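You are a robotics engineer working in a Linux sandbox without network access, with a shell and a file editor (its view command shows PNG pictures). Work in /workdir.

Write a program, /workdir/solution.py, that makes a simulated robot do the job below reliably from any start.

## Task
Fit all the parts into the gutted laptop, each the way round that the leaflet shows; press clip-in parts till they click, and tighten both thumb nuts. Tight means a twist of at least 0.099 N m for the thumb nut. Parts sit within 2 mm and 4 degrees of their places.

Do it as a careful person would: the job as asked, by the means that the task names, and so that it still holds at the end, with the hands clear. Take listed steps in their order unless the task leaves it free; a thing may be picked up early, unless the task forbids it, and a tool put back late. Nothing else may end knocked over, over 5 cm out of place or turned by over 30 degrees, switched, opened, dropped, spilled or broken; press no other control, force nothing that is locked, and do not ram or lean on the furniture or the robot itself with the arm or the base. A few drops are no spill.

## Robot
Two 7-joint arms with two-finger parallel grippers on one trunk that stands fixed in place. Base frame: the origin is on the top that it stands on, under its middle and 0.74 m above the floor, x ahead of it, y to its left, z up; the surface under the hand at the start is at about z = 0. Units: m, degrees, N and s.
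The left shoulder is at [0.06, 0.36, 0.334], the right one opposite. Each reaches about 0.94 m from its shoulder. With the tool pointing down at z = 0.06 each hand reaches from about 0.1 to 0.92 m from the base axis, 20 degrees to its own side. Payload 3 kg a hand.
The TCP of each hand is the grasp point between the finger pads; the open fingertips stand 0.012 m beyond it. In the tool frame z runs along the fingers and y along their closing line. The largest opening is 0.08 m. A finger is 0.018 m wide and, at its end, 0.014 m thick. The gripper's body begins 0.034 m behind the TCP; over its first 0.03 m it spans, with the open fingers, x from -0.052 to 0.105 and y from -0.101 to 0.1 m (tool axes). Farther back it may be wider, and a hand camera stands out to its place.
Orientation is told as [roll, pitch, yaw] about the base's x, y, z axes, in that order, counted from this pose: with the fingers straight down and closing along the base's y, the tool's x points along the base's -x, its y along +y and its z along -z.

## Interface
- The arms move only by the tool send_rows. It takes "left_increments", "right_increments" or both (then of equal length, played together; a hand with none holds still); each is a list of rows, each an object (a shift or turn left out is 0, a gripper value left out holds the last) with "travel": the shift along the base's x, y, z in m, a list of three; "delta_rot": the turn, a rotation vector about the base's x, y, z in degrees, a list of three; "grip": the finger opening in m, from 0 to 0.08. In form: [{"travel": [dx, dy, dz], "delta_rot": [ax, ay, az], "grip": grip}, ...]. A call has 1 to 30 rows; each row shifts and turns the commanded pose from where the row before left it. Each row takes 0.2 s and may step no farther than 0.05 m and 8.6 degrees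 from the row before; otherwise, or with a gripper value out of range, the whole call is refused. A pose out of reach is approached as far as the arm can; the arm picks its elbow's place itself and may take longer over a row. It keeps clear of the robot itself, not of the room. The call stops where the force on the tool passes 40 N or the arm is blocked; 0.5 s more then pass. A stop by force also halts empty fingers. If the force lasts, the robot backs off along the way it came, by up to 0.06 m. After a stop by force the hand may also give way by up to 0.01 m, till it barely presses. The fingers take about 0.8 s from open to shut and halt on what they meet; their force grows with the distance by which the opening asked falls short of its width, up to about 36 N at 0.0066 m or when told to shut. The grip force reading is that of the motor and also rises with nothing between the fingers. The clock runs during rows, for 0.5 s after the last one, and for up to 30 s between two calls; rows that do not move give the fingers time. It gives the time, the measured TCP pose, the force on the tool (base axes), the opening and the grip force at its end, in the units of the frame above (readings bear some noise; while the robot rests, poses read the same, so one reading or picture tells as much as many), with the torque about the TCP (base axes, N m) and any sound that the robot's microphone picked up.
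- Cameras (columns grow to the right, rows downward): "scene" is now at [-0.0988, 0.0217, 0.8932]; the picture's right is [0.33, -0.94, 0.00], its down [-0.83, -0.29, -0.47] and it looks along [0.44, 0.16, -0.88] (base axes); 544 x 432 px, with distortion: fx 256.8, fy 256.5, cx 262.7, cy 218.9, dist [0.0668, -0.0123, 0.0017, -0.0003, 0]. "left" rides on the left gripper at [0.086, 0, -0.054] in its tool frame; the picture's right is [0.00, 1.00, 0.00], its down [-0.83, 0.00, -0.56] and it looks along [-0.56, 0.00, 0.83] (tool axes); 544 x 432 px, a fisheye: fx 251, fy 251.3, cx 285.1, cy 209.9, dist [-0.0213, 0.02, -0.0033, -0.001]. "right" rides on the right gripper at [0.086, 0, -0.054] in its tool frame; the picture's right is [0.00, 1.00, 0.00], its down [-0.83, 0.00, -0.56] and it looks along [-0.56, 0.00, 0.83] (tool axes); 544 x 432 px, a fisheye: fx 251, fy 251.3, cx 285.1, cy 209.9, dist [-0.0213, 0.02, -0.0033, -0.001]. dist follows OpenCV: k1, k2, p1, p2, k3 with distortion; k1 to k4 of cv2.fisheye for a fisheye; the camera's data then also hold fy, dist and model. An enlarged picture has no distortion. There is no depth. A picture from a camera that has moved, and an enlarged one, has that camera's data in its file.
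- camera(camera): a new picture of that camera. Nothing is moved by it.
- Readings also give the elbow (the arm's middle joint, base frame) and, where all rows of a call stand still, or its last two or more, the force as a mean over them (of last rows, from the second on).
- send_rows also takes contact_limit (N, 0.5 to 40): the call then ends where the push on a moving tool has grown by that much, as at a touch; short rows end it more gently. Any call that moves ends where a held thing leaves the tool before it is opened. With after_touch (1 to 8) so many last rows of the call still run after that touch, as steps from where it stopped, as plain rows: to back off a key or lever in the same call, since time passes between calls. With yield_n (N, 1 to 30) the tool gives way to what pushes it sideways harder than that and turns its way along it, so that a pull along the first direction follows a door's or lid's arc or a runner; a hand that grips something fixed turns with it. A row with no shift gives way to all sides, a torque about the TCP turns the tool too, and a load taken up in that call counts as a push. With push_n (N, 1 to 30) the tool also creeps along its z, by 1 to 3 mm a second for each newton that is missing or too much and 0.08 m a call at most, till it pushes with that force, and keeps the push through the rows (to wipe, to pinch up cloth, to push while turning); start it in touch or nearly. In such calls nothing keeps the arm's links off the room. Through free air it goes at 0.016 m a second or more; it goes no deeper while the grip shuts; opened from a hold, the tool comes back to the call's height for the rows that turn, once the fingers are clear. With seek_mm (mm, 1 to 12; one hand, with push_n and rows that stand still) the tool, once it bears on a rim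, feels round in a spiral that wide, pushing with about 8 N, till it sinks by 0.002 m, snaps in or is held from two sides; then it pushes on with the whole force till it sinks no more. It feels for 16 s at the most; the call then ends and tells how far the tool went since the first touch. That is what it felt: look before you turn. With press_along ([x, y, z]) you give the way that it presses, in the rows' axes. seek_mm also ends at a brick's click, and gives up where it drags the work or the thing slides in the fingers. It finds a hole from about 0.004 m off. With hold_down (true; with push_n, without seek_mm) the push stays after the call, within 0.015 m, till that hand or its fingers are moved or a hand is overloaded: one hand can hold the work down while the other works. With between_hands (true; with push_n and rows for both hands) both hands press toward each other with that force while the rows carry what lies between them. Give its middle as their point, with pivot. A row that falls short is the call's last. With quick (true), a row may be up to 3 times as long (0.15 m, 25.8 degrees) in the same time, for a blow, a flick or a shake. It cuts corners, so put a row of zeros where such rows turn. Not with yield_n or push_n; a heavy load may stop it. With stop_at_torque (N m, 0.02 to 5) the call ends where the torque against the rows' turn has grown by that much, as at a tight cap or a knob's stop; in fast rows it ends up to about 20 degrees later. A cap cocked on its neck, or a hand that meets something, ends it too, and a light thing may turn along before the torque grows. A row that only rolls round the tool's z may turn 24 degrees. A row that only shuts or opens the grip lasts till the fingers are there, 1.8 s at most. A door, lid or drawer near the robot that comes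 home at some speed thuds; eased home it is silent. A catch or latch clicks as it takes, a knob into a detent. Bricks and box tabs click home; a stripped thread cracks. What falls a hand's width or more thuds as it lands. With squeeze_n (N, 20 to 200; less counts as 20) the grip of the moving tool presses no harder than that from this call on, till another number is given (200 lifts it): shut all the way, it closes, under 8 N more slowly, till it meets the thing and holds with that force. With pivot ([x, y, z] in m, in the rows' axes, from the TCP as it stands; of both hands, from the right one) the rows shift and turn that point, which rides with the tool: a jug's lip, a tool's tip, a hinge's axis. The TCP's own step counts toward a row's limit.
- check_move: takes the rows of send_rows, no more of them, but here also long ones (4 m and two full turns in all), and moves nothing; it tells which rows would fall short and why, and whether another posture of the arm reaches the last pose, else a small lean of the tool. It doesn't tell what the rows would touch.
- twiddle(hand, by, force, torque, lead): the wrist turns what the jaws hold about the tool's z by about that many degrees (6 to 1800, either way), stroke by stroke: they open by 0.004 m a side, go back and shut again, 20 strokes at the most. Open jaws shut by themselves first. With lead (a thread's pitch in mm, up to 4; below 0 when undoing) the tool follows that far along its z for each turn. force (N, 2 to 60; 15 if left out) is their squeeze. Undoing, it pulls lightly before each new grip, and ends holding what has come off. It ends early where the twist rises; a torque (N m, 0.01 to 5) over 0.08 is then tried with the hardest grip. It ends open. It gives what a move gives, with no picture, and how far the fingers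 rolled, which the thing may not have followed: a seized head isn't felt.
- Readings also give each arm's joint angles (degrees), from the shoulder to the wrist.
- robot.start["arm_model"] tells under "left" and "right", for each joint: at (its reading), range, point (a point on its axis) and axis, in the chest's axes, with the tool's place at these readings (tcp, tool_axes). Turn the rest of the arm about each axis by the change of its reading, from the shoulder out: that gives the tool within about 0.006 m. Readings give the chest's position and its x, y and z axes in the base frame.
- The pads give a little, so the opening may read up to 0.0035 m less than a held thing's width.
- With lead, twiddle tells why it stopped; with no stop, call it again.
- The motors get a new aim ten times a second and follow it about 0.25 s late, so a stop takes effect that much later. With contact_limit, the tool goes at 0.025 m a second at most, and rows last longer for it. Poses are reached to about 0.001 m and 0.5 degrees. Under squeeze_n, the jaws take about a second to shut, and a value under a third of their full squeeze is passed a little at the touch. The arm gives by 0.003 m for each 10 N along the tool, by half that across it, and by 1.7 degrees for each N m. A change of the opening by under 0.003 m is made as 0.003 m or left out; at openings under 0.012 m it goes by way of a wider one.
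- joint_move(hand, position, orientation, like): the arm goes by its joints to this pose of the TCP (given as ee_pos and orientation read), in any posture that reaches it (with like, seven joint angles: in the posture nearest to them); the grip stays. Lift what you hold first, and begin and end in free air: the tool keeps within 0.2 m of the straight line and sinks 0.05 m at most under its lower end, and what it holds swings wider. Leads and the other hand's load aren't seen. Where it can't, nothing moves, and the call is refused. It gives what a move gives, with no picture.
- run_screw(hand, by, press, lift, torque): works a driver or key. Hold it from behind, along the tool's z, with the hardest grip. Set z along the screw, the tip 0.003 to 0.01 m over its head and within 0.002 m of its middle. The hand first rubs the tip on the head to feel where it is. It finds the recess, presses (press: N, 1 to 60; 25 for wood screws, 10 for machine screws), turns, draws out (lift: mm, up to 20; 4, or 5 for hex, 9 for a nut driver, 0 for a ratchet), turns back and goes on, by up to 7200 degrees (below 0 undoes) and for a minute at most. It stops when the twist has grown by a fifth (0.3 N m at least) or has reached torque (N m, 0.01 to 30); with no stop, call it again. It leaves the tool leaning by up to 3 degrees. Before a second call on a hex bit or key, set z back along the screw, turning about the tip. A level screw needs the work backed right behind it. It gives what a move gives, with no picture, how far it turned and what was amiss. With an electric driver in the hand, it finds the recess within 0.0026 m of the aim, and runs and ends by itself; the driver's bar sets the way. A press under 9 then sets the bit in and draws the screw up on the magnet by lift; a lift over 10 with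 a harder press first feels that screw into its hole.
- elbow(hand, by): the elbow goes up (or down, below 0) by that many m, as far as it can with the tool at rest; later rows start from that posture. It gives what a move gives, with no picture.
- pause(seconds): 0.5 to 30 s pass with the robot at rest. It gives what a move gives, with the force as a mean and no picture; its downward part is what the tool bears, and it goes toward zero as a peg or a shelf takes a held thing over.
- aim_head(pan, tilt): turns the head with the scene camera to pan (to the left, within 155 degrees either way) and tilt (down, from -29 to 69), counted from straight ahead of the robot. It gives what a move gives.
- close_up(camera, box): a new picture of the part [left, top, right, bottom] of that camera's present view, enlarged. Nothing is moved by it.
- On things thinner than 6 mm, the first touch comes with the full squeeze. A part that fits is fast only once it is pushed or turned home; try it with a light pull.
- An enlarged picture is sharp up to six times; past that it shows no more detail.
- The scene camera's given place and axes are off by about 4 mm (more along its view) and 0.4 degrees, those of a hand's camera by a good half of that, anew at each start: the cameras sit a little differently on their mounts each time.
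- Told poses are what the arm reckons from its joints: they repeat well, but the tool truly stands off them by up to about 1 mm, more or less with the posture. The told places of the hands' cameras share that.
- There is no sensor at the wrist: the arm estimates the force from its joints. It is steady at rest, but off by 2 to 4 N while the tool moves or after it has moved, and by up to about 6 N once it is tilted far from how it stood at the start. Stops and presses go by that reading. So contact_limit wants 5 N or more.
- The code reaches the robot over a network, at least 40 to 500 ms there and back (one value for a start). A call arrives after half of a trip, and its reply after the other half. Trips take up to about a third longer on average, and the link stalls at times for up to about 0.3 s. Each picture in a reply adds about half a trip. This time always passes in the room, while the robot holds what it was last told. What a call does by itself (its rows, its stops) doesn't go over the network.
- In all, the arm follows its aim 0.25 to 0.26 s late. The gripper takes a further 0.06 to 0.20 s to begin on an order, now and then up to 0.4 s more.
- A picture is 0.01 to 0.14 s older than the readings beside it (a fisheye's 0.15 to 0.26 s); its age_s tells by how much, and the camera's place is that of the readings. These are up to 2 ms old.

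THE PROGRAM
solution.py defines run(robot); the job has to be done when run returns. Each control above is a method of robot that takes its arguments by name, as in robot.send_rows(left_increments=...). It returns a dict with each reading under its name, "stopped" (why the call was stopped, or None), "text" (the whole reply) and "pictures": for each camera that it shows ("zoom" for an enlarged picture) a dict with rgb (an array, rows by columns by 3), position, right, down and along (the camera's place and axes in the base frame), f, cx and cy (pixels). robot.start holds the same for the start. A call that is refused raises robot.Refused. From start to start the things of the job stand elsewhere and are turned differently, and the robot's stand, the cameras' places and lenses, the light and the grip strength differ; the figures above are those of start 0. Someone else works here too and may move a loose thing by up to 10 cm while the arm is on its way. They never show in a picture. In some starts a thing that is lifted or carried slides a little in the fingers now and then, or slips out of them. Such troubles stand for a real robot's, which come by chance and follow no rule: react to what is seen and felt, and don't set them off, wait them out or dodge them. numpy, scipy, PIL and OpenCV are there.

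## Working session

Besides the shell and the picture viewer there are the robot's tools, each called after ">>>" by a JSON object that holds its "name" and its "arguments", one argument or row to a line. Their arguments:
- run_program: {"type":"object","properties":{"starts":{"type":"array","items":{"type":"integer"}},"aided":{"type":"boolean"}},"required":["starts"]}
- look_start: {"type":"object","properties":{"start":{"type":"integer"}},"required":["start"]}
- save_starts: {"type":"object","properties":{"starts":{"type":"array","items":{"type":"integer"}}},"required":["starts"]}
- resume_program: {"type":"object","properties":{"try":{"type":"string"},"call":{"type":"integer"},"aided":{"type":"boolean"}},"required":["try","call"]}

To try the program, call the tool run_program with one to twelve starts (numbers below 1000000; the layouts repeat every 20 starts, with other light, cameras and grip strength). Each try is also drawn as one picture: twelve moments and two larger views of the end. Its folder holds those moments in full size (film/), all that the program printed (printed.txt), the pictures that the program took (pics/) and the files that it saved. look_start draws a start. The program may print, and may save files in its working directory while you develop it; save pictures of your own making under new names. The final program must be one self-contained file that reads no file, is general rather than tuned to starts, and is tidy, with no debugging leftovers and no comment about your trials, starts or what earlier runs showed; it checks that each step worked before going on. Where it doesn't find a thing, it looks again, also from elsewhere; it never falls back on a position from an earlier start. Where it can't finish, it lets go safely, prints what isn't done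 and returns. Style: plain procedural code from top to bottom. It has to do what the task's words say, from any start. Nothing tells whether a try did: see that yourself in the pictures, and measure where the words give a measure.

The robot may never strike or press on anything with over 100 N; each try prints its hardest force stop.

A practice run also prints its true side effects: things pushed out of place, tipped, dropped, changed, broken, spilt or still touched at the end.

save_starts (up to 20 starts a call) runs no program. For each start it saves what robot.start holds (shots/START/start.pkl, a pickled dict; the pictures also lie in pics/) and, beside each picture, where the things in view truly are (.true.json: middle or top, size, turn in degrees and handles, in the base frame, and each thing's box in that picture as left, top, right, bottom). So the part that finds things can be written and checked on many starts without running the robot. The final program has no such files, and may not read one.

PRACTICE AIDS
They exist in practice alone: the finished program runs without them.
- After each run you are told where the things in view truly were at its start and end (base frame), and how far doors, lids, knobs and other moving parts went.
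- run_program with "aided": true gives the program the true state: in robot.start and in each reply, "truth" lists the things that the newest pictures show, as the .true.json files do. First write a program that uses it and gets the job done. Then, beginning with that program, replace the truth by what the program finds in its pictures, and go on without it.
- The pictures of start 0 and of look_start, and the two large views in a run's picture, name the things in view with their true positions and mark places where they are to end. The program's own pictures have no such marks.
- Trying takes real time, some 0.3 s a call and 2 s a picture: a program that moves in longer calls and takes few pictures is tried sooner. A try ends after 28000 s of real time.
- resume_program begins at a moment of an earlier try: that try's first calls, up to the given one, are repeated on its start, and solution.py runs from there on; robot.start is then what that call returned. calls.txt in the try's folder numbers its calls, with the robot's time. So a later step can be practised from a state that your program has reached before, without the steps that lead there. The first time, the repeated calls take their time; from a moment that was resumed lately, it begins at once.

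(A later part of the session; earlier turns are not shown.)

```bash
cd /workdir && cat src/60_locating.py src/90_run.py
```

```text
# ---------------------------------------------------------------- where the things are

laptop = {"fitted": [], "lost": False, "slid": np.zeros(3)}     # also its pose, and its relief seen from above
seen = {}       # for each kind of part, where loose ones seem to be, the surest first: (score, pose)
step = {"absent": []}       # the step in hand: what has failed where, and how far the part has got
DRIFT = doubt(0.25, 0.2, 0.05, 0.08)        # what a move of the arm adds to the doubt about a thing's pose


def moved(model, pose, sharp=True):
    return [dict(shape, rim=shape["rim"] @ pose[:2, :2].T + pose[:2, 3], low=shape["low"] + pose[2, 3],
                 high=shape["high"] + pose[2, 3], sharp=shape["sharp"] and sharp) for shape in model]


def corners(model):
    return np.vstack([np.c_[shape["rim"], np.full(len(shape["rim"]), shape[level])]
                      for shape in model for level in ("low", "high")])


def levelled(pose, level):
    return flat(pose[0, 3], pose[1, 3], level, heading(pose))


def tilt(pose):
    return np.degrees(np.arccos(min(1, abs(pose[2, 2]))))


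def within(kind, pose, point, margin=0.0):
    rim = MODELS[kind][0]["rim"]
    return (np.abs(carry(inv(pose), point)[..., :2]) < rim.max(0) + margin).all(-1)


def in_laptop(point, margin=0.0):
    return "pose" in laptop and within("laptop", laptop["pose"], point, margin)


def add_to_laptop(shapes):
    """Let the laptop's model grow by what has been fitted."""
    MODELS["laptop"] = MODELS["laptop"] + shapes
    laptop["relief"] = np.maximum(paint(MODELS["laptop"], lambda p: p[..., :2] / MM + 200, (400, 400))[1], 0)


def ground_at(points):
    """The height of the table, or of the laptop and its fitted parts, under each point."""
    return sample(laptop["relief"], carry(inv(laptop["pose"]), points)[:, :2] / MM + 200, cv2.INTER_NEAREST)[:, 0]


def could_lie(kind, pose):
    """Whether a loose part can be here: on the table, and not in the place of a fitted twin."""
    twins = [laptop["pose"] @ place for name, place in laptop["fitted"] if name == kind]
    return pose[0, 3] > room["front"] - 0.02 and room_gap(pose[None, :3, 3])[0] > 0 \
        and all(apart(pose, twin) > 0.015 for twin in twins)


def with_backdrop(view):
    """Note with the view how the laptop alone would look in it."""
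    if "backdrop" not in view:
        view["backdrop"] = paint(MODELS["laptop"], lambda p: project(view, carry(laptop["pose"], p)),
                                 view["hidden"].shape)[0]
        view["expected"] = dict(view, rgb=view["backdrop"] / arms[view["hand"]]["gain"], maps={})
    return view


def outline_fit(kind, pose, view, aslant):
    """Fit a thing roughly, lying level or perhaps on something: (share of its edges found, pose)."""
    reach = max(3 * MM, radius(MODELS[kind]) / 20)
    level, _, share = fit(MODELS[kind], pose, doubt(4, 5, 4 if kind == "main board" else 0.5, 6), view, reach)
    tried = [(share, level)]
    if aslant and share < 0.7:
        for x, y in ((0, 0), (12, 0), (-12, 0), (0, 12), (0, -12)):
            tilted, _, share = fit(MODELS[kind], pose @ frame(axes=turn(x, y)), doubt(4, 5, 8, 6), view, reach)
            tried.append((share - 0.05, tilted))
    return max(tried, key=lambda t: t[0])


def sightings(kind, views, near, reach):
    """Where the views show a loose thing of this kind, on the table or in the laptop, surest first: (score, pose)."""
    level = max(near[2, 3], 0) if near is not None else TRAY if kind in CARDS else 5 * MM * (kind == "main board")
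    found = []
    for view, inside in itertools.product(views, (False, True)):
        start = flat(*(view["point"] if near is None else near[:3, 3])[:2], TRAY if inside else level, -90)
        if not inside or in_laptop(start[:3, 3], reach):
            for score, pose in search(kind, view, start, reach, 40 if kind == "laptop" else 180)[:12]:
                if could_lie(kind, pose) and in_laptop(pose[:3, 3]) == inside:
                    usual = search(kind, with_backdrop(view)["expected"], pose, 4 * MM, 5) if inside else []
                    found.append((score - (usual[0][0] if usual else 0), pose, view))
    checked = []
    for rank, (score, pose, view) in enumerate(sorted(found, key=lambda f: -f[0])[:12]):
        share, pose = outline_fit(kind, pose, view, rank < 3 and "pose" in laptop)
        checked.append((score * share * 0.5 ** sum(apart(pose, place) < 0.012 for place in step["absent"]), pose))
    distinct = []
    for score, pose in sorted(checked, key=lambda f: -f[0]):
        if score > 0.15 and all(apart(pose, better) > 0.015 for _, better in distinct):
            distinct.append((score, pose))
    return distinct


def find_leaflet():
    """Find the leaflet's foot: a strip of light paper, as long as the sheet is wide, with bare table before it."""
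    found, bright = [], [np.float32(view["rgb"] @ arms[view["hand"]]["gain"] > 3 * 135) for view in room["views"]]
    for yaw in range(-110, -69):
        axes = flat(room["back"] - 0.26, (room["left"] + room["right"]) / 2, 0, yaw)
        ground = carry(axes, np.dstack(np.meshgrid(np.arange(-1, 1, 0.003), np.arange(-0.2, 0.2, 0.003), 0)))
        table, paper, count = 0, 0, 0.01
        for view, light in zip(room["views"], bright):
            pixels = project(view, ground)
            shown = sample(1 - view["hidden"], pixels, cv2.INTER_NEAREST) * (ground[..., 0] < room["back"] - 0.05)
            table = np.maximum(table, shown * sample(likeness(view, TABLE), pixels / 2))
            paper, count = paper + shown * sample(light, pixels), count + shown
        strip = int(LEAFLET / 0.003), 3
        score = cv2.blur(table, strip)[:-3] * cv2.blur(paper / count * (1 - table), strip)[3:]
        row, column = np.unravel_index(score.argmax(), score.shape)
        found.append((score.max(), flat(*ground[row + 2, column], yaw)))
    score, foot = max(found, key=lambda f: f[0])
    if score < 0.15:
        raise Trouble("the leaflet is not in sight")
    room["leaflet"] = foot


def take_stock(robot, kinds, turned=0):
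    """Survey the table and note where the things of these kinds seem to be."""
    survey(robot, turned)
    if "leaflet" not in room:
        find_leaflet()
    larger = []
    for kind in sorted(kinds, key=lambda k: -radius(MODELS[k])):
        found = [(score * (0.4 if any(within(*thing, pose[:3, 3]) for thing in larger) else 1), pose)
                 for score, pose in sightings(kind, room["views"], None, 0.25)]
        seen[kind] = sorted(found, key=lambda f: -f[0])[:4]
        larger += [(kind, pose) for _, pose in seen[kind][:1] if kind != "laptop"]


def settle(kind, pose, view):
    """Fit a loose thing closely; where it seems to lie flat on the table or on the tray, use that knowledge."""
    model, eye = MODELS[kind], view["pose"][:3, 3]
    pose, spread, share = fit(model, pose, doubt(3, 4, 3, 4), view, 2.5 * MM)
    tried = [(share - (0.2 if kind == "main board" else 0.35), (pose, spread, share))]
    top = carry(pose, (0, 0, model[0]["high"]))
    levels = [] if in_laptop(pose[:3, 3]) else [0, TRAY] if kind in CARDS else [0]
    for level in np.add(levels, arms[view["hand"]]["level"]):
        x, y, _ = eye + (top - eye) * (eye[2] - level - model[0]["high"]) / (eye[2] - top[2])
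        found = fit(model, flat(x, y, level, heading(pose)), doubt(1.5, 0.35, 0.15, 2), view, 1.2 * MM)
        tried.append((found[2] - 0.02 * abs(pose[2, 3] - level) / (MM + 2 * np.sqrt(spread[2, 2])), found))
    return max(tried, key=lambda t: t[0])[1]


def look_over(robot, point, height, reach, turned=0):
    """A view of a point from above, by the handier arm that can get there; None if neither can."""
    for hand in sorted(HANDS, key=lambda h: strain(h, point)):
        try:
            overlook(robot, hand, point, height, turned)
            return picture_of(robot, hand, point, reach)
        except Trouble as trouble:
            print(f"Looking with the other hand: {trouble}.")
    return None


def strain(hand, point):
    return abs(norm(arms[hand]["points"][0, :2] - point[:2]) - 0.46) + 0.08 * arms[hand]["parked"]


def locate(robot, kind):
    """Find a loose part from close by: where it was last seen, and failing that anywhere on the table."""
    doubtful = []
    if len(step["absent"]) % 3 == 2:
        seen[kind] = []
    for turned, least in ((None, 0.28), (90, 0.17), (-90, 0.17)):
        if turned is not None:
            print(f"Looking all over the table for the {kind}.")
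            take_stock(robot, [kind], turned)
            seen[kind] = sorted(seen[kind] + doubtful, key=lambda f: -f[0])[:4]
        while seen[kind]:
            near = seen[kind].pop(0)[1]
            for aside, height in ((0, 0.2), (100, 0.16)):
                view = look_over(robot, near[:3, 3], height, 0.16, aside)
                found = sightings(kind, [with_backdrop(view)], near, 0.13) if view else []
                good = [pose for score, pose in found if score > max(least, 0.7 * found[0][0])]
                if good:
                    pose = min(good, key=lambda p: apart(p, near))
                    seen[kind] = [(1, pose)] + [(s, p) for s, p in seen[kind] if apart(p, pose) > 0.015]
                    return settle(kind, pose, view)[0], view
                doubtful += found[:1]
    raise Trouble(f"the {kind} is nowhere to be seen")


def find_laptop(robot):
    """Find the laptop anew, by its rim and by whatever is fitted in it; give the view of it."""
    for turned in (0, 90, -90):
        view = look_over(robot, laptop["pose"][:3, 3], OVER_ALL, 0.3, turned)
        found = search("laptop", view, levelled(laptop["pose"], 0), 0.13, 40)[:3] + [(0, laptop["pose"])] if view else []
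        for _, pose in found:
            pose = fit(MODELS["laptop"], pose, doubt(8, 3, 0.3, 3), view, 9 * MM)[0]
            pose, _, share = fit(MODELS["laptop"], pose, doubt(3, 2, 0.3, 1), view, 2.5 * MM)
            if share > 0.5:
                laptop["pose"] = pose
                measure_laptop(look_over(robot, pose[:3, 3], 0.15, 0.15, turned) or view, doubt(2.5, 1, 0.2, 0.6))
                return view
    raise Trouble("the laptop is not to be found")


def measure_laptop(view, spread, covered=()):
    """Correct the laptop's pose by a view in which it should be near where it was; give the covariance."""
    reach = 2 * np.sqrt(spread[0, 0]) + 0.6 * MM
    pose, unsure, share = fit(MODELS["laptop"] + list(covered), laptop["pose"], spread, view, reach)
    laptop["lost"] = share < 0.27
    if laptop["lost"]:
        raise Trouble("the laptop is not where it was")
    laptop["pose"] = pose
    return unsure


def calibrate(robot, hand):
    """View the laptop from several sides, feel its floor, and work out how the camera truly sits on the hand."""
    spots = carry(laptop["pose"], np.array([(85, -70, 0), (85, 35, 0), (-15, 35, 0), (-44, -70, 0)]) * MM)
    spot = min(spots, key=lambda point: strain(hand, point) + (not has_way(hand, upright(*point[:2], 0.03, 0))) / 10)
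    plain, place, views = bearing_of(hand, spot), laptop["pose"], []
    for aside, height, ahead in ((0, 0.25, 0.05), (30, 0.15, 0.06), (80, 0.09, -0.02), (150, 0.12, -0.04),
                                 (-40, 0.12, -0.05), (-160, 0.12, -0.04), (-80, 0.09, -0.02), (0, 0.075, 0)):
        pose = upright(*carry(flat(*spot[:2], height, plain + aside), (-ahead, 0, 0)), plain + aside)
        if has_way(hand, pose):
            go(robot, hand, [pose])
            views.append(picture_of(robot, hand, spot, 0.16))
    above = go(robot, hand, [upright(*spot[:2], CRUISE, plain + aside) for aside in (0, 45, -45, 90, -90)])
    grip(robot, hand, 0)
    floor = raised(above, 10 * MM + TIP - CRUISE)
    glide(robot, hand, raised(floor, 0.022))
    level = lower(robot, hand, raised(floor, -4 * MM), steer=False) - 4 * MM
    glide(robot, hand, above)
    grip(robot, hand, 0.08)
    views.append(picture_of(robot, hand, spot, 0.16))
    place, mount, laptop["lost"] = levelled(place, level), np.eye(4), True
    if abs(level) > 3 * MM:
        raise Trouble(f"the {hand} hand does not feel the laptop's floor")
    for spread, reach in ((doubt(6, 4, 0.4, 1), 9 * MM), (doubt(2, 2, 0.4, 0.5), 2.5 * MM), (doubt(2, 2, 0.4, 0.5), MM)):
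        measured = []
        for view in views:
            view["pose"] = view["told"] @ mount
            pose, unsure, share = fit(MODELS["laptop"], place, spread, view, reach)
            if share > 0.3:
                measured.append((view["told"], inv(view["pose"]) @ pose, inv(np.linalg.cholesky(unsure + DRIFT))))

        def misses(x):
            truly = place @ flat(x[6], x[7], 0, x[8] / DEGREE)
            return np.concatenate([x[:6] / (5 * MM, 5 * MM, 5 * MM, 0.006, 0.006, 0.006)] + [
                scale @ difference(inv(told @ nudge(x[:6]) @ relative) @ truly) for told, relative, scale in measured])

        x = least_squares(misses, np.zeros(9), loss="soft_l1", x_scale=MM).x
        place, mount = place @ flat(x[6], x[7], 0, x[8] / DEGREE), nudge(x[:6])
    if len(measured) < max(3, len(views) - 2) or share < 0.3:
        raise Trouble(f"the {hand} camera does not see the laptop where it was")
    arms[hand].update(mount=mount, level=level, true=True)
    laptop.update(pose=place, lost=False)
# ---------------------------------------------------------------- the job

TRIES = 10
SMALL = 0.03        # parts within this radius can be carried out of a narrow place


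def look_round(robot):
    """Measure the room, lift the hands over everything, and find the laptop and the parts."""
    measure_room(robot)
    for hand in HANDS:
        tool = tool_pose(hand)
        glide(robot, hand, frame((-0.02 * (tool[0, 3] > 0.4), 0, max(0, OVER_ALL - tool[2, 3]))) @ tool)
    take_stock(robot, ["laptop", *GRIPS], 90 * ("laptop" in seen))
    if not seen["laptop"]:
        raise Trouble("the laptop is not in sight")
    laptop["pose"] = laptop["home"] = seen["laptop"][0][1]
    seen["cooling fan"] += [(0, levelled(pose, 0)) for _, pose in seen["main board"][:1]]
    add_to_laptop([])


def take(robot, kind, seat):
    """Find the part and pick it up in a grip that suits its seat, moving it out of a corner first if need be."""
    small = radius(MODELS[kind]) < SMALL
    for bother in (6, 10, 15, 25):
        part, view = locate(robot, kind)
        options, rough = seatings(kind, seat, laptop["pose"]), for_either_hand(rough_grips(kind))
        least, among = options[0][0], in_laptop(part[:3, 3], 0.03)
        cost, hand, pose, hold = best_plan(kind, variants(kind, part), narrowed(kind, options) if among else options, view)
        rough = narrowed(kind, rough) if among else rough
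        cost, fetcher, _, loose = best_plan(kind, [part], rough, view, cost - least - bother)
        if cost > 12 and small and elbow_room(part[None, :3, 3]) < 0.1:
            fetcher, loose = cramped_grip(kind, part, view) or (fetcher, loose)
        place = clear_place(robot, fetcher, kind, part, loose, options) if fetcher else None
        if place is not None:
            pick(robot, fetcher, kind, part, loose)
            lay_down(robot, fetcher, place @ loose["tool"])
        elif hand:
            pick(robot, hand, kind, pose, hold)
            return hand
        elif small and kind != "speaker":
            rake_out(robot, kind, part, view)
        else:
            draw_out(robot, kind, part)
    raise Trouble(f"the {kind} cannot be brought within a good grip")


def bring(robot, kind, seat):
    """Take a part and leave it in its seat; a nut is screwed down at once."""
    options = seatings(kind, seat, laptop["pose"])
    if not options or options[0][0] > 5 and not step["failed"]:
        slide_laptop(robot, seats()[len(laptop["fitted"]):][:4])
    if not seatings(kind, seat, laptop["pose"]):
        raise Trouble(f"no hand reaches the place of the {kind}")
    hand = take(robot, kind, seat)
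    step.update(heard=len(sounds), pressed=0, tight=False, over=0)
    if kind == "thumb nut":
        left = set_in(robot, hand, raised(seat, 3 * MM), 4 * MM) + 3 * MM
        step["hand"] = hand
        step["tight"] = screw_down(robot, hand, left)
    else:
        left = set_in(robot, hand, seat, arms[hand]["load"]["early"] + (4.5 * MM if kind in CLIP_IN else 1.5 * MM))
        step.update(hand=hand, over=min(left, 2 * MM) * (kind in CLIP_IN))
        let_go(robot, hand, 1.2 * MM if kind in HEMMED_IN else 3 * MM)


def fit_part(robot, kind, seat):
    """Bring a part to its seat unless it lies there already, see that it lies right, and make it fast."""
    if not step["hand"]:
        bring(robot, kind, seat)
    place = inspect(robot, step["hand"], kind, seat, step["over"])
    if place is None and (snapped(step["heard"]) and kind in CLIP_IN or step["tight"]):
        place = seat
    if place is None or step["pressed"] > 2:
        step["hand"], laptop["lost"] = None, True
        seen[kind].insert(0, (1, laptop["pose"] @ seat))
        raise Trouble(f"the {kind} does not lie right in its place")
    if kind == "thumb nut":
        step["tight"] = step["tight"] and place[2, 3] < seat[2, 3] + 1.5 * MM or tighten_again(robot, seat, place)
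        home = step["tight"]
    else:
        step["pressed"] += 1
        home = kind == "heat sink" and place[2, 3] < seat[2, 3] + 1.5 * MM or press(robot, kind, levelled(place, seat[2, 3]))
    if not home:
        raise Trouble(f"the {kind} does not go home")
    laptop["fitted"].append((kind, levelled(place, seat[2, 3])))
    add_to_laptop(moved(MODELS[kind], laptop["fitted"][-1][1]))


def recover(robot):
    """Put back what is still held, note where a part that slipped out has fallen, and lift the hands."""
    for hand in HANDS:
        load = arms[hand]["load"]
        if holding(hand):
            lay_down(robot, hand, load["home"])
        elif load:
            fallen, arms[hand]["load"] = tool_pose(hand) @ load["pose"], None
            if load["exact"] and norm((fallen - laptop["pose"] @ step["seat"])[:3, 3]) < 0.025:
                step["hand"] = hand
            else:
                seen[load["kind"]].insert(0, (1, levelled(fallen, 0)))
        rise(robot, hand)
    if laptop["lost"]:
        find_laptop(robot)


def persist(robot, tries, action, *arguments):
    """Try an action till it works, putting things in order before each try; tell whether it worked."""
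    for _ in range(tries):
        try:
            recover(robot)
            action(robot, *arguments)
            return True
        except (Trouble, robot.Refused, ValueError, cv2.error) as trouble:
            print(f"Trouble: {trouble}.")
    return False


def seats():
    return [(kind, frame(np.array(foot) * MM)) for kind, *foot in STEPS]


def get_ready(robot):
    now.update(robot.start)
    learn_arms(robot.start)
    return persist(robot, 2, look_round) and sum(persist(robot, 3, calibrate, hand) for hand in HANDS[::-1]) > 0


def do_step(robot, kind, seat):
    step.update(seat=seat, failed=[], absent=[], wary=1, hand=None, heard=len(sounds), pressed=0, tight=False, over=0)
    return persist(robot, TRIES, fit_part, kind, seat)


def run(robot):
    if get_ready(robot):
        for kind, seat in seats():
            if not do_step(robot, kind, seat):
                break
    for hand in HANDS:
        if not persist(robot, 2, park, hand) and arms[hand]["load"]:
            lower(robot, hand, at_height(tool_pose(hand), TIP))
            let_go(robot, hand, 4 * MM)
    for kind, _ in seats()[len(laptop["fitted"]):]:
        print(f"Not done: the {kind}.")
```

```bash
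cd /workdir && sed -n 1,260p src/70_handling.py
```

```text
# ---------------------------------------------------------------- choosing how to take a part

LEANS = (0, 15, -15, 28, -24, -33, 38, 46)      # how the tool may lean over the table, the mildest first


def spare_depth(kind, tip):
    """By how much fingertips may stay over their aim and still hold the part."""
    return min(4, SIDES.get(kind, MODELS[kind][0]["high"] / MM) - tip - 1) * MM


def grips(kind):
    """Each way to hold a part while it is fitted: the tool's pose on the part, the width, how early to let go."""
    leans = LEANS[:1 if kind == "thumb nut" else 3 if kind in CARDS else 4]
    for rank, (x, y, line, width, tip, early) in enumerate(GRIPS[kind]):
        for flip, lean in itertools.product((0, 180), leans):
            tool = flat(x * MM, y * MM, tip * MM, flip + 90 * (line == "x"))
            yield {"cost": 2 * min(rank, 1) + rank / 2 + abs(lean) / 5, "exact": True, "early": early * MM,
                   "tool": tool @ tips_at(4 * MM * np.sign(lean), 0, 0, 0, lean), "spare": spare_depth(kind, tip),
                   "width": width * MM, "opening": (width + (8 if kind == "main board" else 12)) * MM}


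def rough_grips(kind):
    """Ways to hold a part just to move it: leaning, by its very end, or with one finger sweeping it to the other."""
    for x, y, wide, deep, tip in HANDLES[kind]:
        small, thin = max(wide, deep) < 21 and len(HANDLES[kind]) == 1, kind in CARDS
        for yaw, lean, (along, aside) in itertools.product(
                range(0, 360, 15), LEANS[:3] if thin else LEANS,
                ((0, 0), (0.5, 0), (-0.5, 0), (1, 0), (-1, 0), (0, 0.5), (0, -0.5), (0, 1), (0, -1))):
            shares = np.abs(turn(z=yaw)[:2, :2]) * (wide, deep) * MM
            (length, width), facing = shares.sum(1), shares[0, int(45 < yaw % 180 < 135)]
            askew = 0 if kind in ROUND else 45 - abs(yaw % 90 - 45)
            reach = max(0, facing - length / 2 - (0.012 if length > 0.06 else 2 * MM if lean or thin else -2 * MM))
            if kind in ROUND:
                width, reach = wide * MM, 3 * MM
            if width < 0.069 and not (thin and aside) and askew <= (45 * small if not along else 0) + 15 * (length < 0.06):
                slack = abs(aside) * (0.068 - width)
                tool = flat(x * MM, y * MM, tip * MM, yaw) @ tips_at(
                    along * reach + 4 * MM * np.sign(lean), np.sign(aside) * slack / 2, 0, 0, lean)
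                yield {"cost": abs(lean) / 10 + 3 * along ** 2 + 4 * abs(aside) + askew / 10, "exact": False,
                       "tool": tool, "spare": spare_depth(kind, tip), "width": width, "opening": width + 0.012 + slack}


def touches(kind, leans):
    """Ways to set the shut fingertips on a thing's top."""
    x, y, top, wide, deep = np.array(TOPS[kind]) * MM
    for yaw, lean, dx, dy in itertools.product(range(0, 360, 30), leans, (0, 1, -1), (0, 1, -1)):
        yield {"cost": abs(lean) / 8 + 3 * abs(dx) + 3 * abs(dy), "spare": 0, "opening": 0,
               "tool": tips_at(x + dx * wide, y + dy * deep, top, yaw, lean)}


def for_either_hand(holds):
    return sorted(((hold["cost"] + 0.5 * arms[hand]["parked"], hand, hold) for hold in holds for hand in HANDS),
                  key=lambda option: option[0])


def narrowed(kind, options):
    """The same options for a part that lies among other things, with the fingers barely open as well."""
    margin = (2.4 if kind in HEMMED_IN else 4) * MM
    narrow = [(cost + 1.5, hand, dict(hold, opening=hold["width"] + margin)) for cost, hand, hold in options
              if hold["opening"] < hold["width"] + 0.013]
    return sorted(options + narrow, key=lambda option: option[0])


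def variants(kind, pose):
    return [pose @ flat(0, 0, 0, spin) for spin in range(0, 360, ALIKE_AFTER.get(kind, 360))]


def undersides(tool, opening):
    """Points under the open fingertips, and under the hand's body where that comes as low."""
    tips = [(x, side * (opening / 2 + y), TIP) for x in (-0.008, 0, 0.008) for y in (0, 0.004, 0.008, 0.013)
            for side in (1, -1)]
    body = carry(tool, HAND_BALLS[:9, :3])[:, None] + HAND_BALLS[:9, 3, None, None] * np.array(
        [(0, 0, -1), (0.7, 0, -0.7), (-0.7, 0, -0.7), (0, 0.7, -0.7), (0, -0.7, -0.7)])
    return np.vstack([carry(tool, tips), body.reshape(-1, 3)])


def effort(hand, pose, hover, opening):
    """How awkward it is to come down to a pose; infinite where the hand cannot."""
    gap = hand_gap(pose, opening)
    joints = next(postures(hand, hover, pose, spare=0), None) if gap > 0 else None
    if joints is None:
        return np.inf
    beyond = np.maximum(0, [(abs(joints[0]) - 100) / 10, (50 - joints[3]) / 10, (joints[3] - 160) / 8, 8 - gap / MM])
    return abs(joints[4]) / 50 + abs(joints[6] + 45) / 300 + beyond.sum()


def setback(hand, tool):
    """The cost of a pose of the tool for being like those that have failed in this step."""
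    misses = [(who, difference(inv(tool) @ failed)) for who, failed in step["failed"]]
    return sum((3 + 3 * (who == hand)) * max(0, 1 - norm(miss[:3]) / 0.04 - norm(miss[3:]) / 0.8) for who, miss in misses)


def hindrance(kind, part, hold, view):
    """The cost of what is under the hand in a grip, as far as it is known or seen."""
    tool = part @ hold["tool"]
    points = undersides(tool, hold["opening"])
    blocked = (ground_at(points) + laptop["pose"][2, 3] - points[:, 2])[in_laptop(points)].max(initial=0)
    cost = blocked / MM + 10 * (blocked > hold["spare"] + MM)
    low = points[(points[:, 2] < 0.018) & ~within(kind, part, points, 3 * MM)]
    if view and len(low) and part[2, 3] < 5 * MM:
        bare = sample(likeness(view, TABLE), project(view, low * (1, 1, 0)) / 2, outside=0.5)
        cost += step["wary"] * np.sum(1 - np.minimum(1, 2 * bare))
    return cost


def seatings(kind, seat, pose):
    """The grips with which each hand can set the part in its seat, with the laptop at this pose: (cost, hand, grip)."""
    found = []
    for cost, hand, hold in for_either_hand(grips(kind)):
        tool = pose @ seat @ hold["tool"]
        cost += effort(hand, tool, at_height(tool, CRUISE), hold["width"] + 4 * MM) + setback(hand, tool) / 2
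        if np.isfinite(cost) and arms[hand]["true"]:
            found.append((cost, hand, hold))
    return sorted(found, key=lambda option: option[0])


def best_plan(kind, parts, options, view=None, limit=np.inf):
    """The cheapest of the options (cost, hand, grip) on any of the part's like poses: (cost, hand, part, grip)."""
    best = limit, None, None, None
    for (cost, hand, hold), part in itertools.product(options, parts):
        tool = part @ hold["tool"]
        if cost < best[0] - 0.3:
            cost += hindrance(kind, part, hold, view) + setback(hand, tool)
        if cost < best[0] - 0.3:
            cost += effort(hand, tool, backed(tool, CRUISE), hold["opening"])
        if cost < best[0] - 0.3 and has_way(hand, backed(tool, CRUISE), tool):
            best = cost, hand, part, hold
    return best


def cramped_grip(kind, part, view):
    """The grip that leaves the arm most room in a narrow place, with the way there: (hand, grip), or None."""
    found = []
    for cost, hand, hold in for_either_hand(rough_grips(kind)):
        tool = part @ hold["tool"]
        gap = min(hand_gap(tool, hold["opening"]), 0.012)
        if gap > 3 * MM and hindrance(kind, part, hold, view) < 8:
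            for least, joints in odd_postures(hand, backed(tool, tool[2, 3] + 0.026), tool):
                if least > 4 * MM and balls(hand, joints)[:, 0].min() > room["front"] - 0.14:
                    found.append((cost + setback(hand, tool) - min(gap, least) / MM, hand, hold, joints))
    for _, hand, hold, joints in sorted(found, key=lambda f: f[0])[:12]:
        way = winding_route(hand, joints)
        if way:
            return hand, dict(hold, way=way)
    return None


def clear_place(robot, hand, kind, part, hold, options):
    """A pose on the bare table where this hand can lay the part, and from which it can then be fitted; or None."""
    low, high = corners(MODELS[kind]).min(0), corners(MODELS[kind]).max(0)
    foot = np.array(list(itertools.product(*np.linspace(low, high, 7).T[:2], [0])))
    middle = np.mean([arms[h]["points"][0, 1] for h in (hand, options[0][1])])
    areas = [np.array([0.38, y, 0]) for y in np.arange(room["right"] + 0.2, room["left"] - 0.15, 0.2)]
    ends = np.array([part, laptop["pose"] @ step["seat"]])[:, :3, 3]
    for area in sorted(areas, key=lambda a: abs(a[1] - middle) + norm(a - ends, axis=1).sum())[:6]:
        view = None if in_laptop(area, -0.05) else look_over(robot, area, OVER_ALL, 0.3)
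        if not view:
            continue
        grid = np.dstack(np.meshgrid(*[np.arange(-0.3, 0.3, 0.004)] * 2, 0)) + area
        bare = sample(np.uint8((likeness(view, TABLE) > 0.3) & (view["hidden"][::2, ::2] == 0)), project(view, grid) / 2)
        away = 0.004 * cv2.distanceTransform(np.pad(cv2.medianBlur(bare, 3), 1), cv2.DIST_L2, 3)[1:-1, 1:-1]
        spots, places = sorted(grid[::7, ::7][away[::7, ::7] > 0.03], key=lambda s: norm(s - area)), []
        for spot, yaw in itertools.product(spots, range(0, 360, 45)):
            place = flat(spot[0], spot[1], arms[hand]["level"], yaw) @ frame(-foot.mean(0))
            covered = carry(place, foot)
            if sample(away, (covered - grid[0, 0])[:, :2] / 0.004).min() > 0.025 and elbow_room(covered) > 0.04:
                places.append(place)
        for place in places[:300]:
            if best_plan(kind, [place], [(0, hand, hold)], view, 3)[1] \
                    and best_plan(kind, [place], options, view, options[0][0] + 3)[1]:
                return place
    return None


# ---------------------------------------------------------------- taking and setting down a part

def view_of(robot, hand, kind, pose):
    middle = carry(pose, corners(MODELS[kind]).mean(0))
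    return with_backdrop(picture_of(robot, hand, middle, 1.15 * radius(MODELS[kind]) + 0.012))


def pick(robot, hand, kind, part, hold):
    """Look at the part from above and from the grip's own side, close on it, and lift it."""
    def aim(height):
        tool = part @ hold["tool"]
        return backed(tool, tool[2, 3] + height)

    step["failed"].append((hand, aim(0)))
    hover = backed(aim(0), CRUISE + 0.01)
    if "way" in hold:
        wind_in(robot, hand, hold["way"])
    else:
        go(robot, hand, [at_height(hover @ frame((-ahead, 0, 0)), hover[2, 3]) for ahead in (0.06, 0.03, 0, -0.03)])
    grip(robot, hand, hold["opening"] + 0.02)
    view = view_of(robot, hand, kind, part)
    part, spread, share = settle(kind, part, view)
    if share < 0.35 or not search(kind, view, part, 2 * MM, 2):
        step["failed"][-1] = None, aim(0)
        step["absent"].append(part)
        raise Trouble(f"the {kind} is not where it was")
    if "way" not in hold:
        go(robot, hand, [backed(aim(0), CRUISE)], aim(0))
    glide(robot, hand, aim(0.026), pace=0.015)
    lower(robot, hand, aim(0.016), 10 * MM)
    part, spread, share = fit(MODELS[kind], part, spread + DRIFT, view_of(robot, hand, kind, part), 1.5 * MM)
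    if share < 0.3 and hold["exact"]:
        raise Trouble(f"the {kind} is not where it was")
    grip(robot, hand, hold["opening"])
    if lower(robot, hand, aim(0), 3.5 * MM) > hold["spare"]:
        step["wary"] *= 4
        raise Trouble(f"the fingers met something on their way to the {kind}")
    grip(robot, hand, hold["width"] + 1.5 * MM)
    grip(robot, hand, hold["width"] - 2 * MM)
    gap = grip(robot, hand, 0)
    if gap < 5 * MM or hold["exact"] and not -4.5 * MM < gap - hold["width"] < 1.5 * MM:
        grip(robot, hand, hold["opening"])
        raise Trouble(f"the fingers did not close on the {kind}")
    in_hand = inv(tool_pose(hand)) @ part
    rim = carry(in_hand, corners(MODELS[kind]))
    rim = rim[np.argmax(rim @ np.array(list(itertools.product((-1, 1), repeat=3))).T, axis=0)]
    arms[hand]["load"] = dict(hold, kind=kind, taken=in_hand, pose=in_hand, home=tool_pose(hand), gap=gap,
                              balls=np.c_[rim, np.full(8, 4 * MM)])
    seen[kind].pop(0)
    glide(robot, hand, backed(tool_pose(hand), tool_pose(hand)[2, 3] + 0.012), pace=0.004)
    rise(robot, hand)
    check_load(robot, hand)
    step["failed"].pop()


def play(in_hand, *sigmas):
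    """The covariance of a held part's pose, from millimetres and degrees along the tool's axes at the fingertips."""
    back, arm = in_hand[:3, :3].T, np.cross(np.eye(3), in_hand[:3, 3] - (0, 0, TIP))
    change = np.block([[back, -back @ arm], [0 * back, back]]) * np.multiply(sigmas, [MM] * 3 + [DEGREE] * 3)
    return change @ change.T


def holding(hand):
    load = arms[hand]["load"]
    return load is not None and now[hand + "_finger_gap"] > max(2 * MM, load["gap"] - (4 * MM if load["exact"] else 1))


def check_load(robot, hand):
    """See how the part sits in the fingers: as it was taken, shifted by their closing, or slid."""
    load, tool = arms[hand]["load"], tool_pose(hand)
    if not holding(hand):
        raise Trouble(f"the {load['kind']} has slipped out")
    if not load["exact"]:
        return
    view, tried = view_of(robot, hand, load["kind"], tool @ load["taken"]), []
    for sigmas, reach, handicap in (((0.15, 0.3, 0.15, 0.5, 0.3, 0.4), 0.7, 0), ((0.2, 0.8, 0.4, 3, 0.5, 1.5), 2, 0.07),
                                    ((1.5, 0.8, 3, 3, 8, 1.5), 4, 0.25)):
        pose, _, share = fit(MODELS[load["kind"]], tool @ load["taken"], play(load["taken"], *sigmas), view, reach * MM)
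        tried.append((share - handicap, handicap, inv(tool) @ pose))
    share, changed, load["pose"] = max(tried, key=lambda t: t[0])
    if share < 0.25 or tilt(load["tool"] @ load["pose"]) > 7:
        raise Trouble(f"the {load['kind']} has slid too far in the fingers")
    if changed:
        load["taken"] = load["pose"]
```

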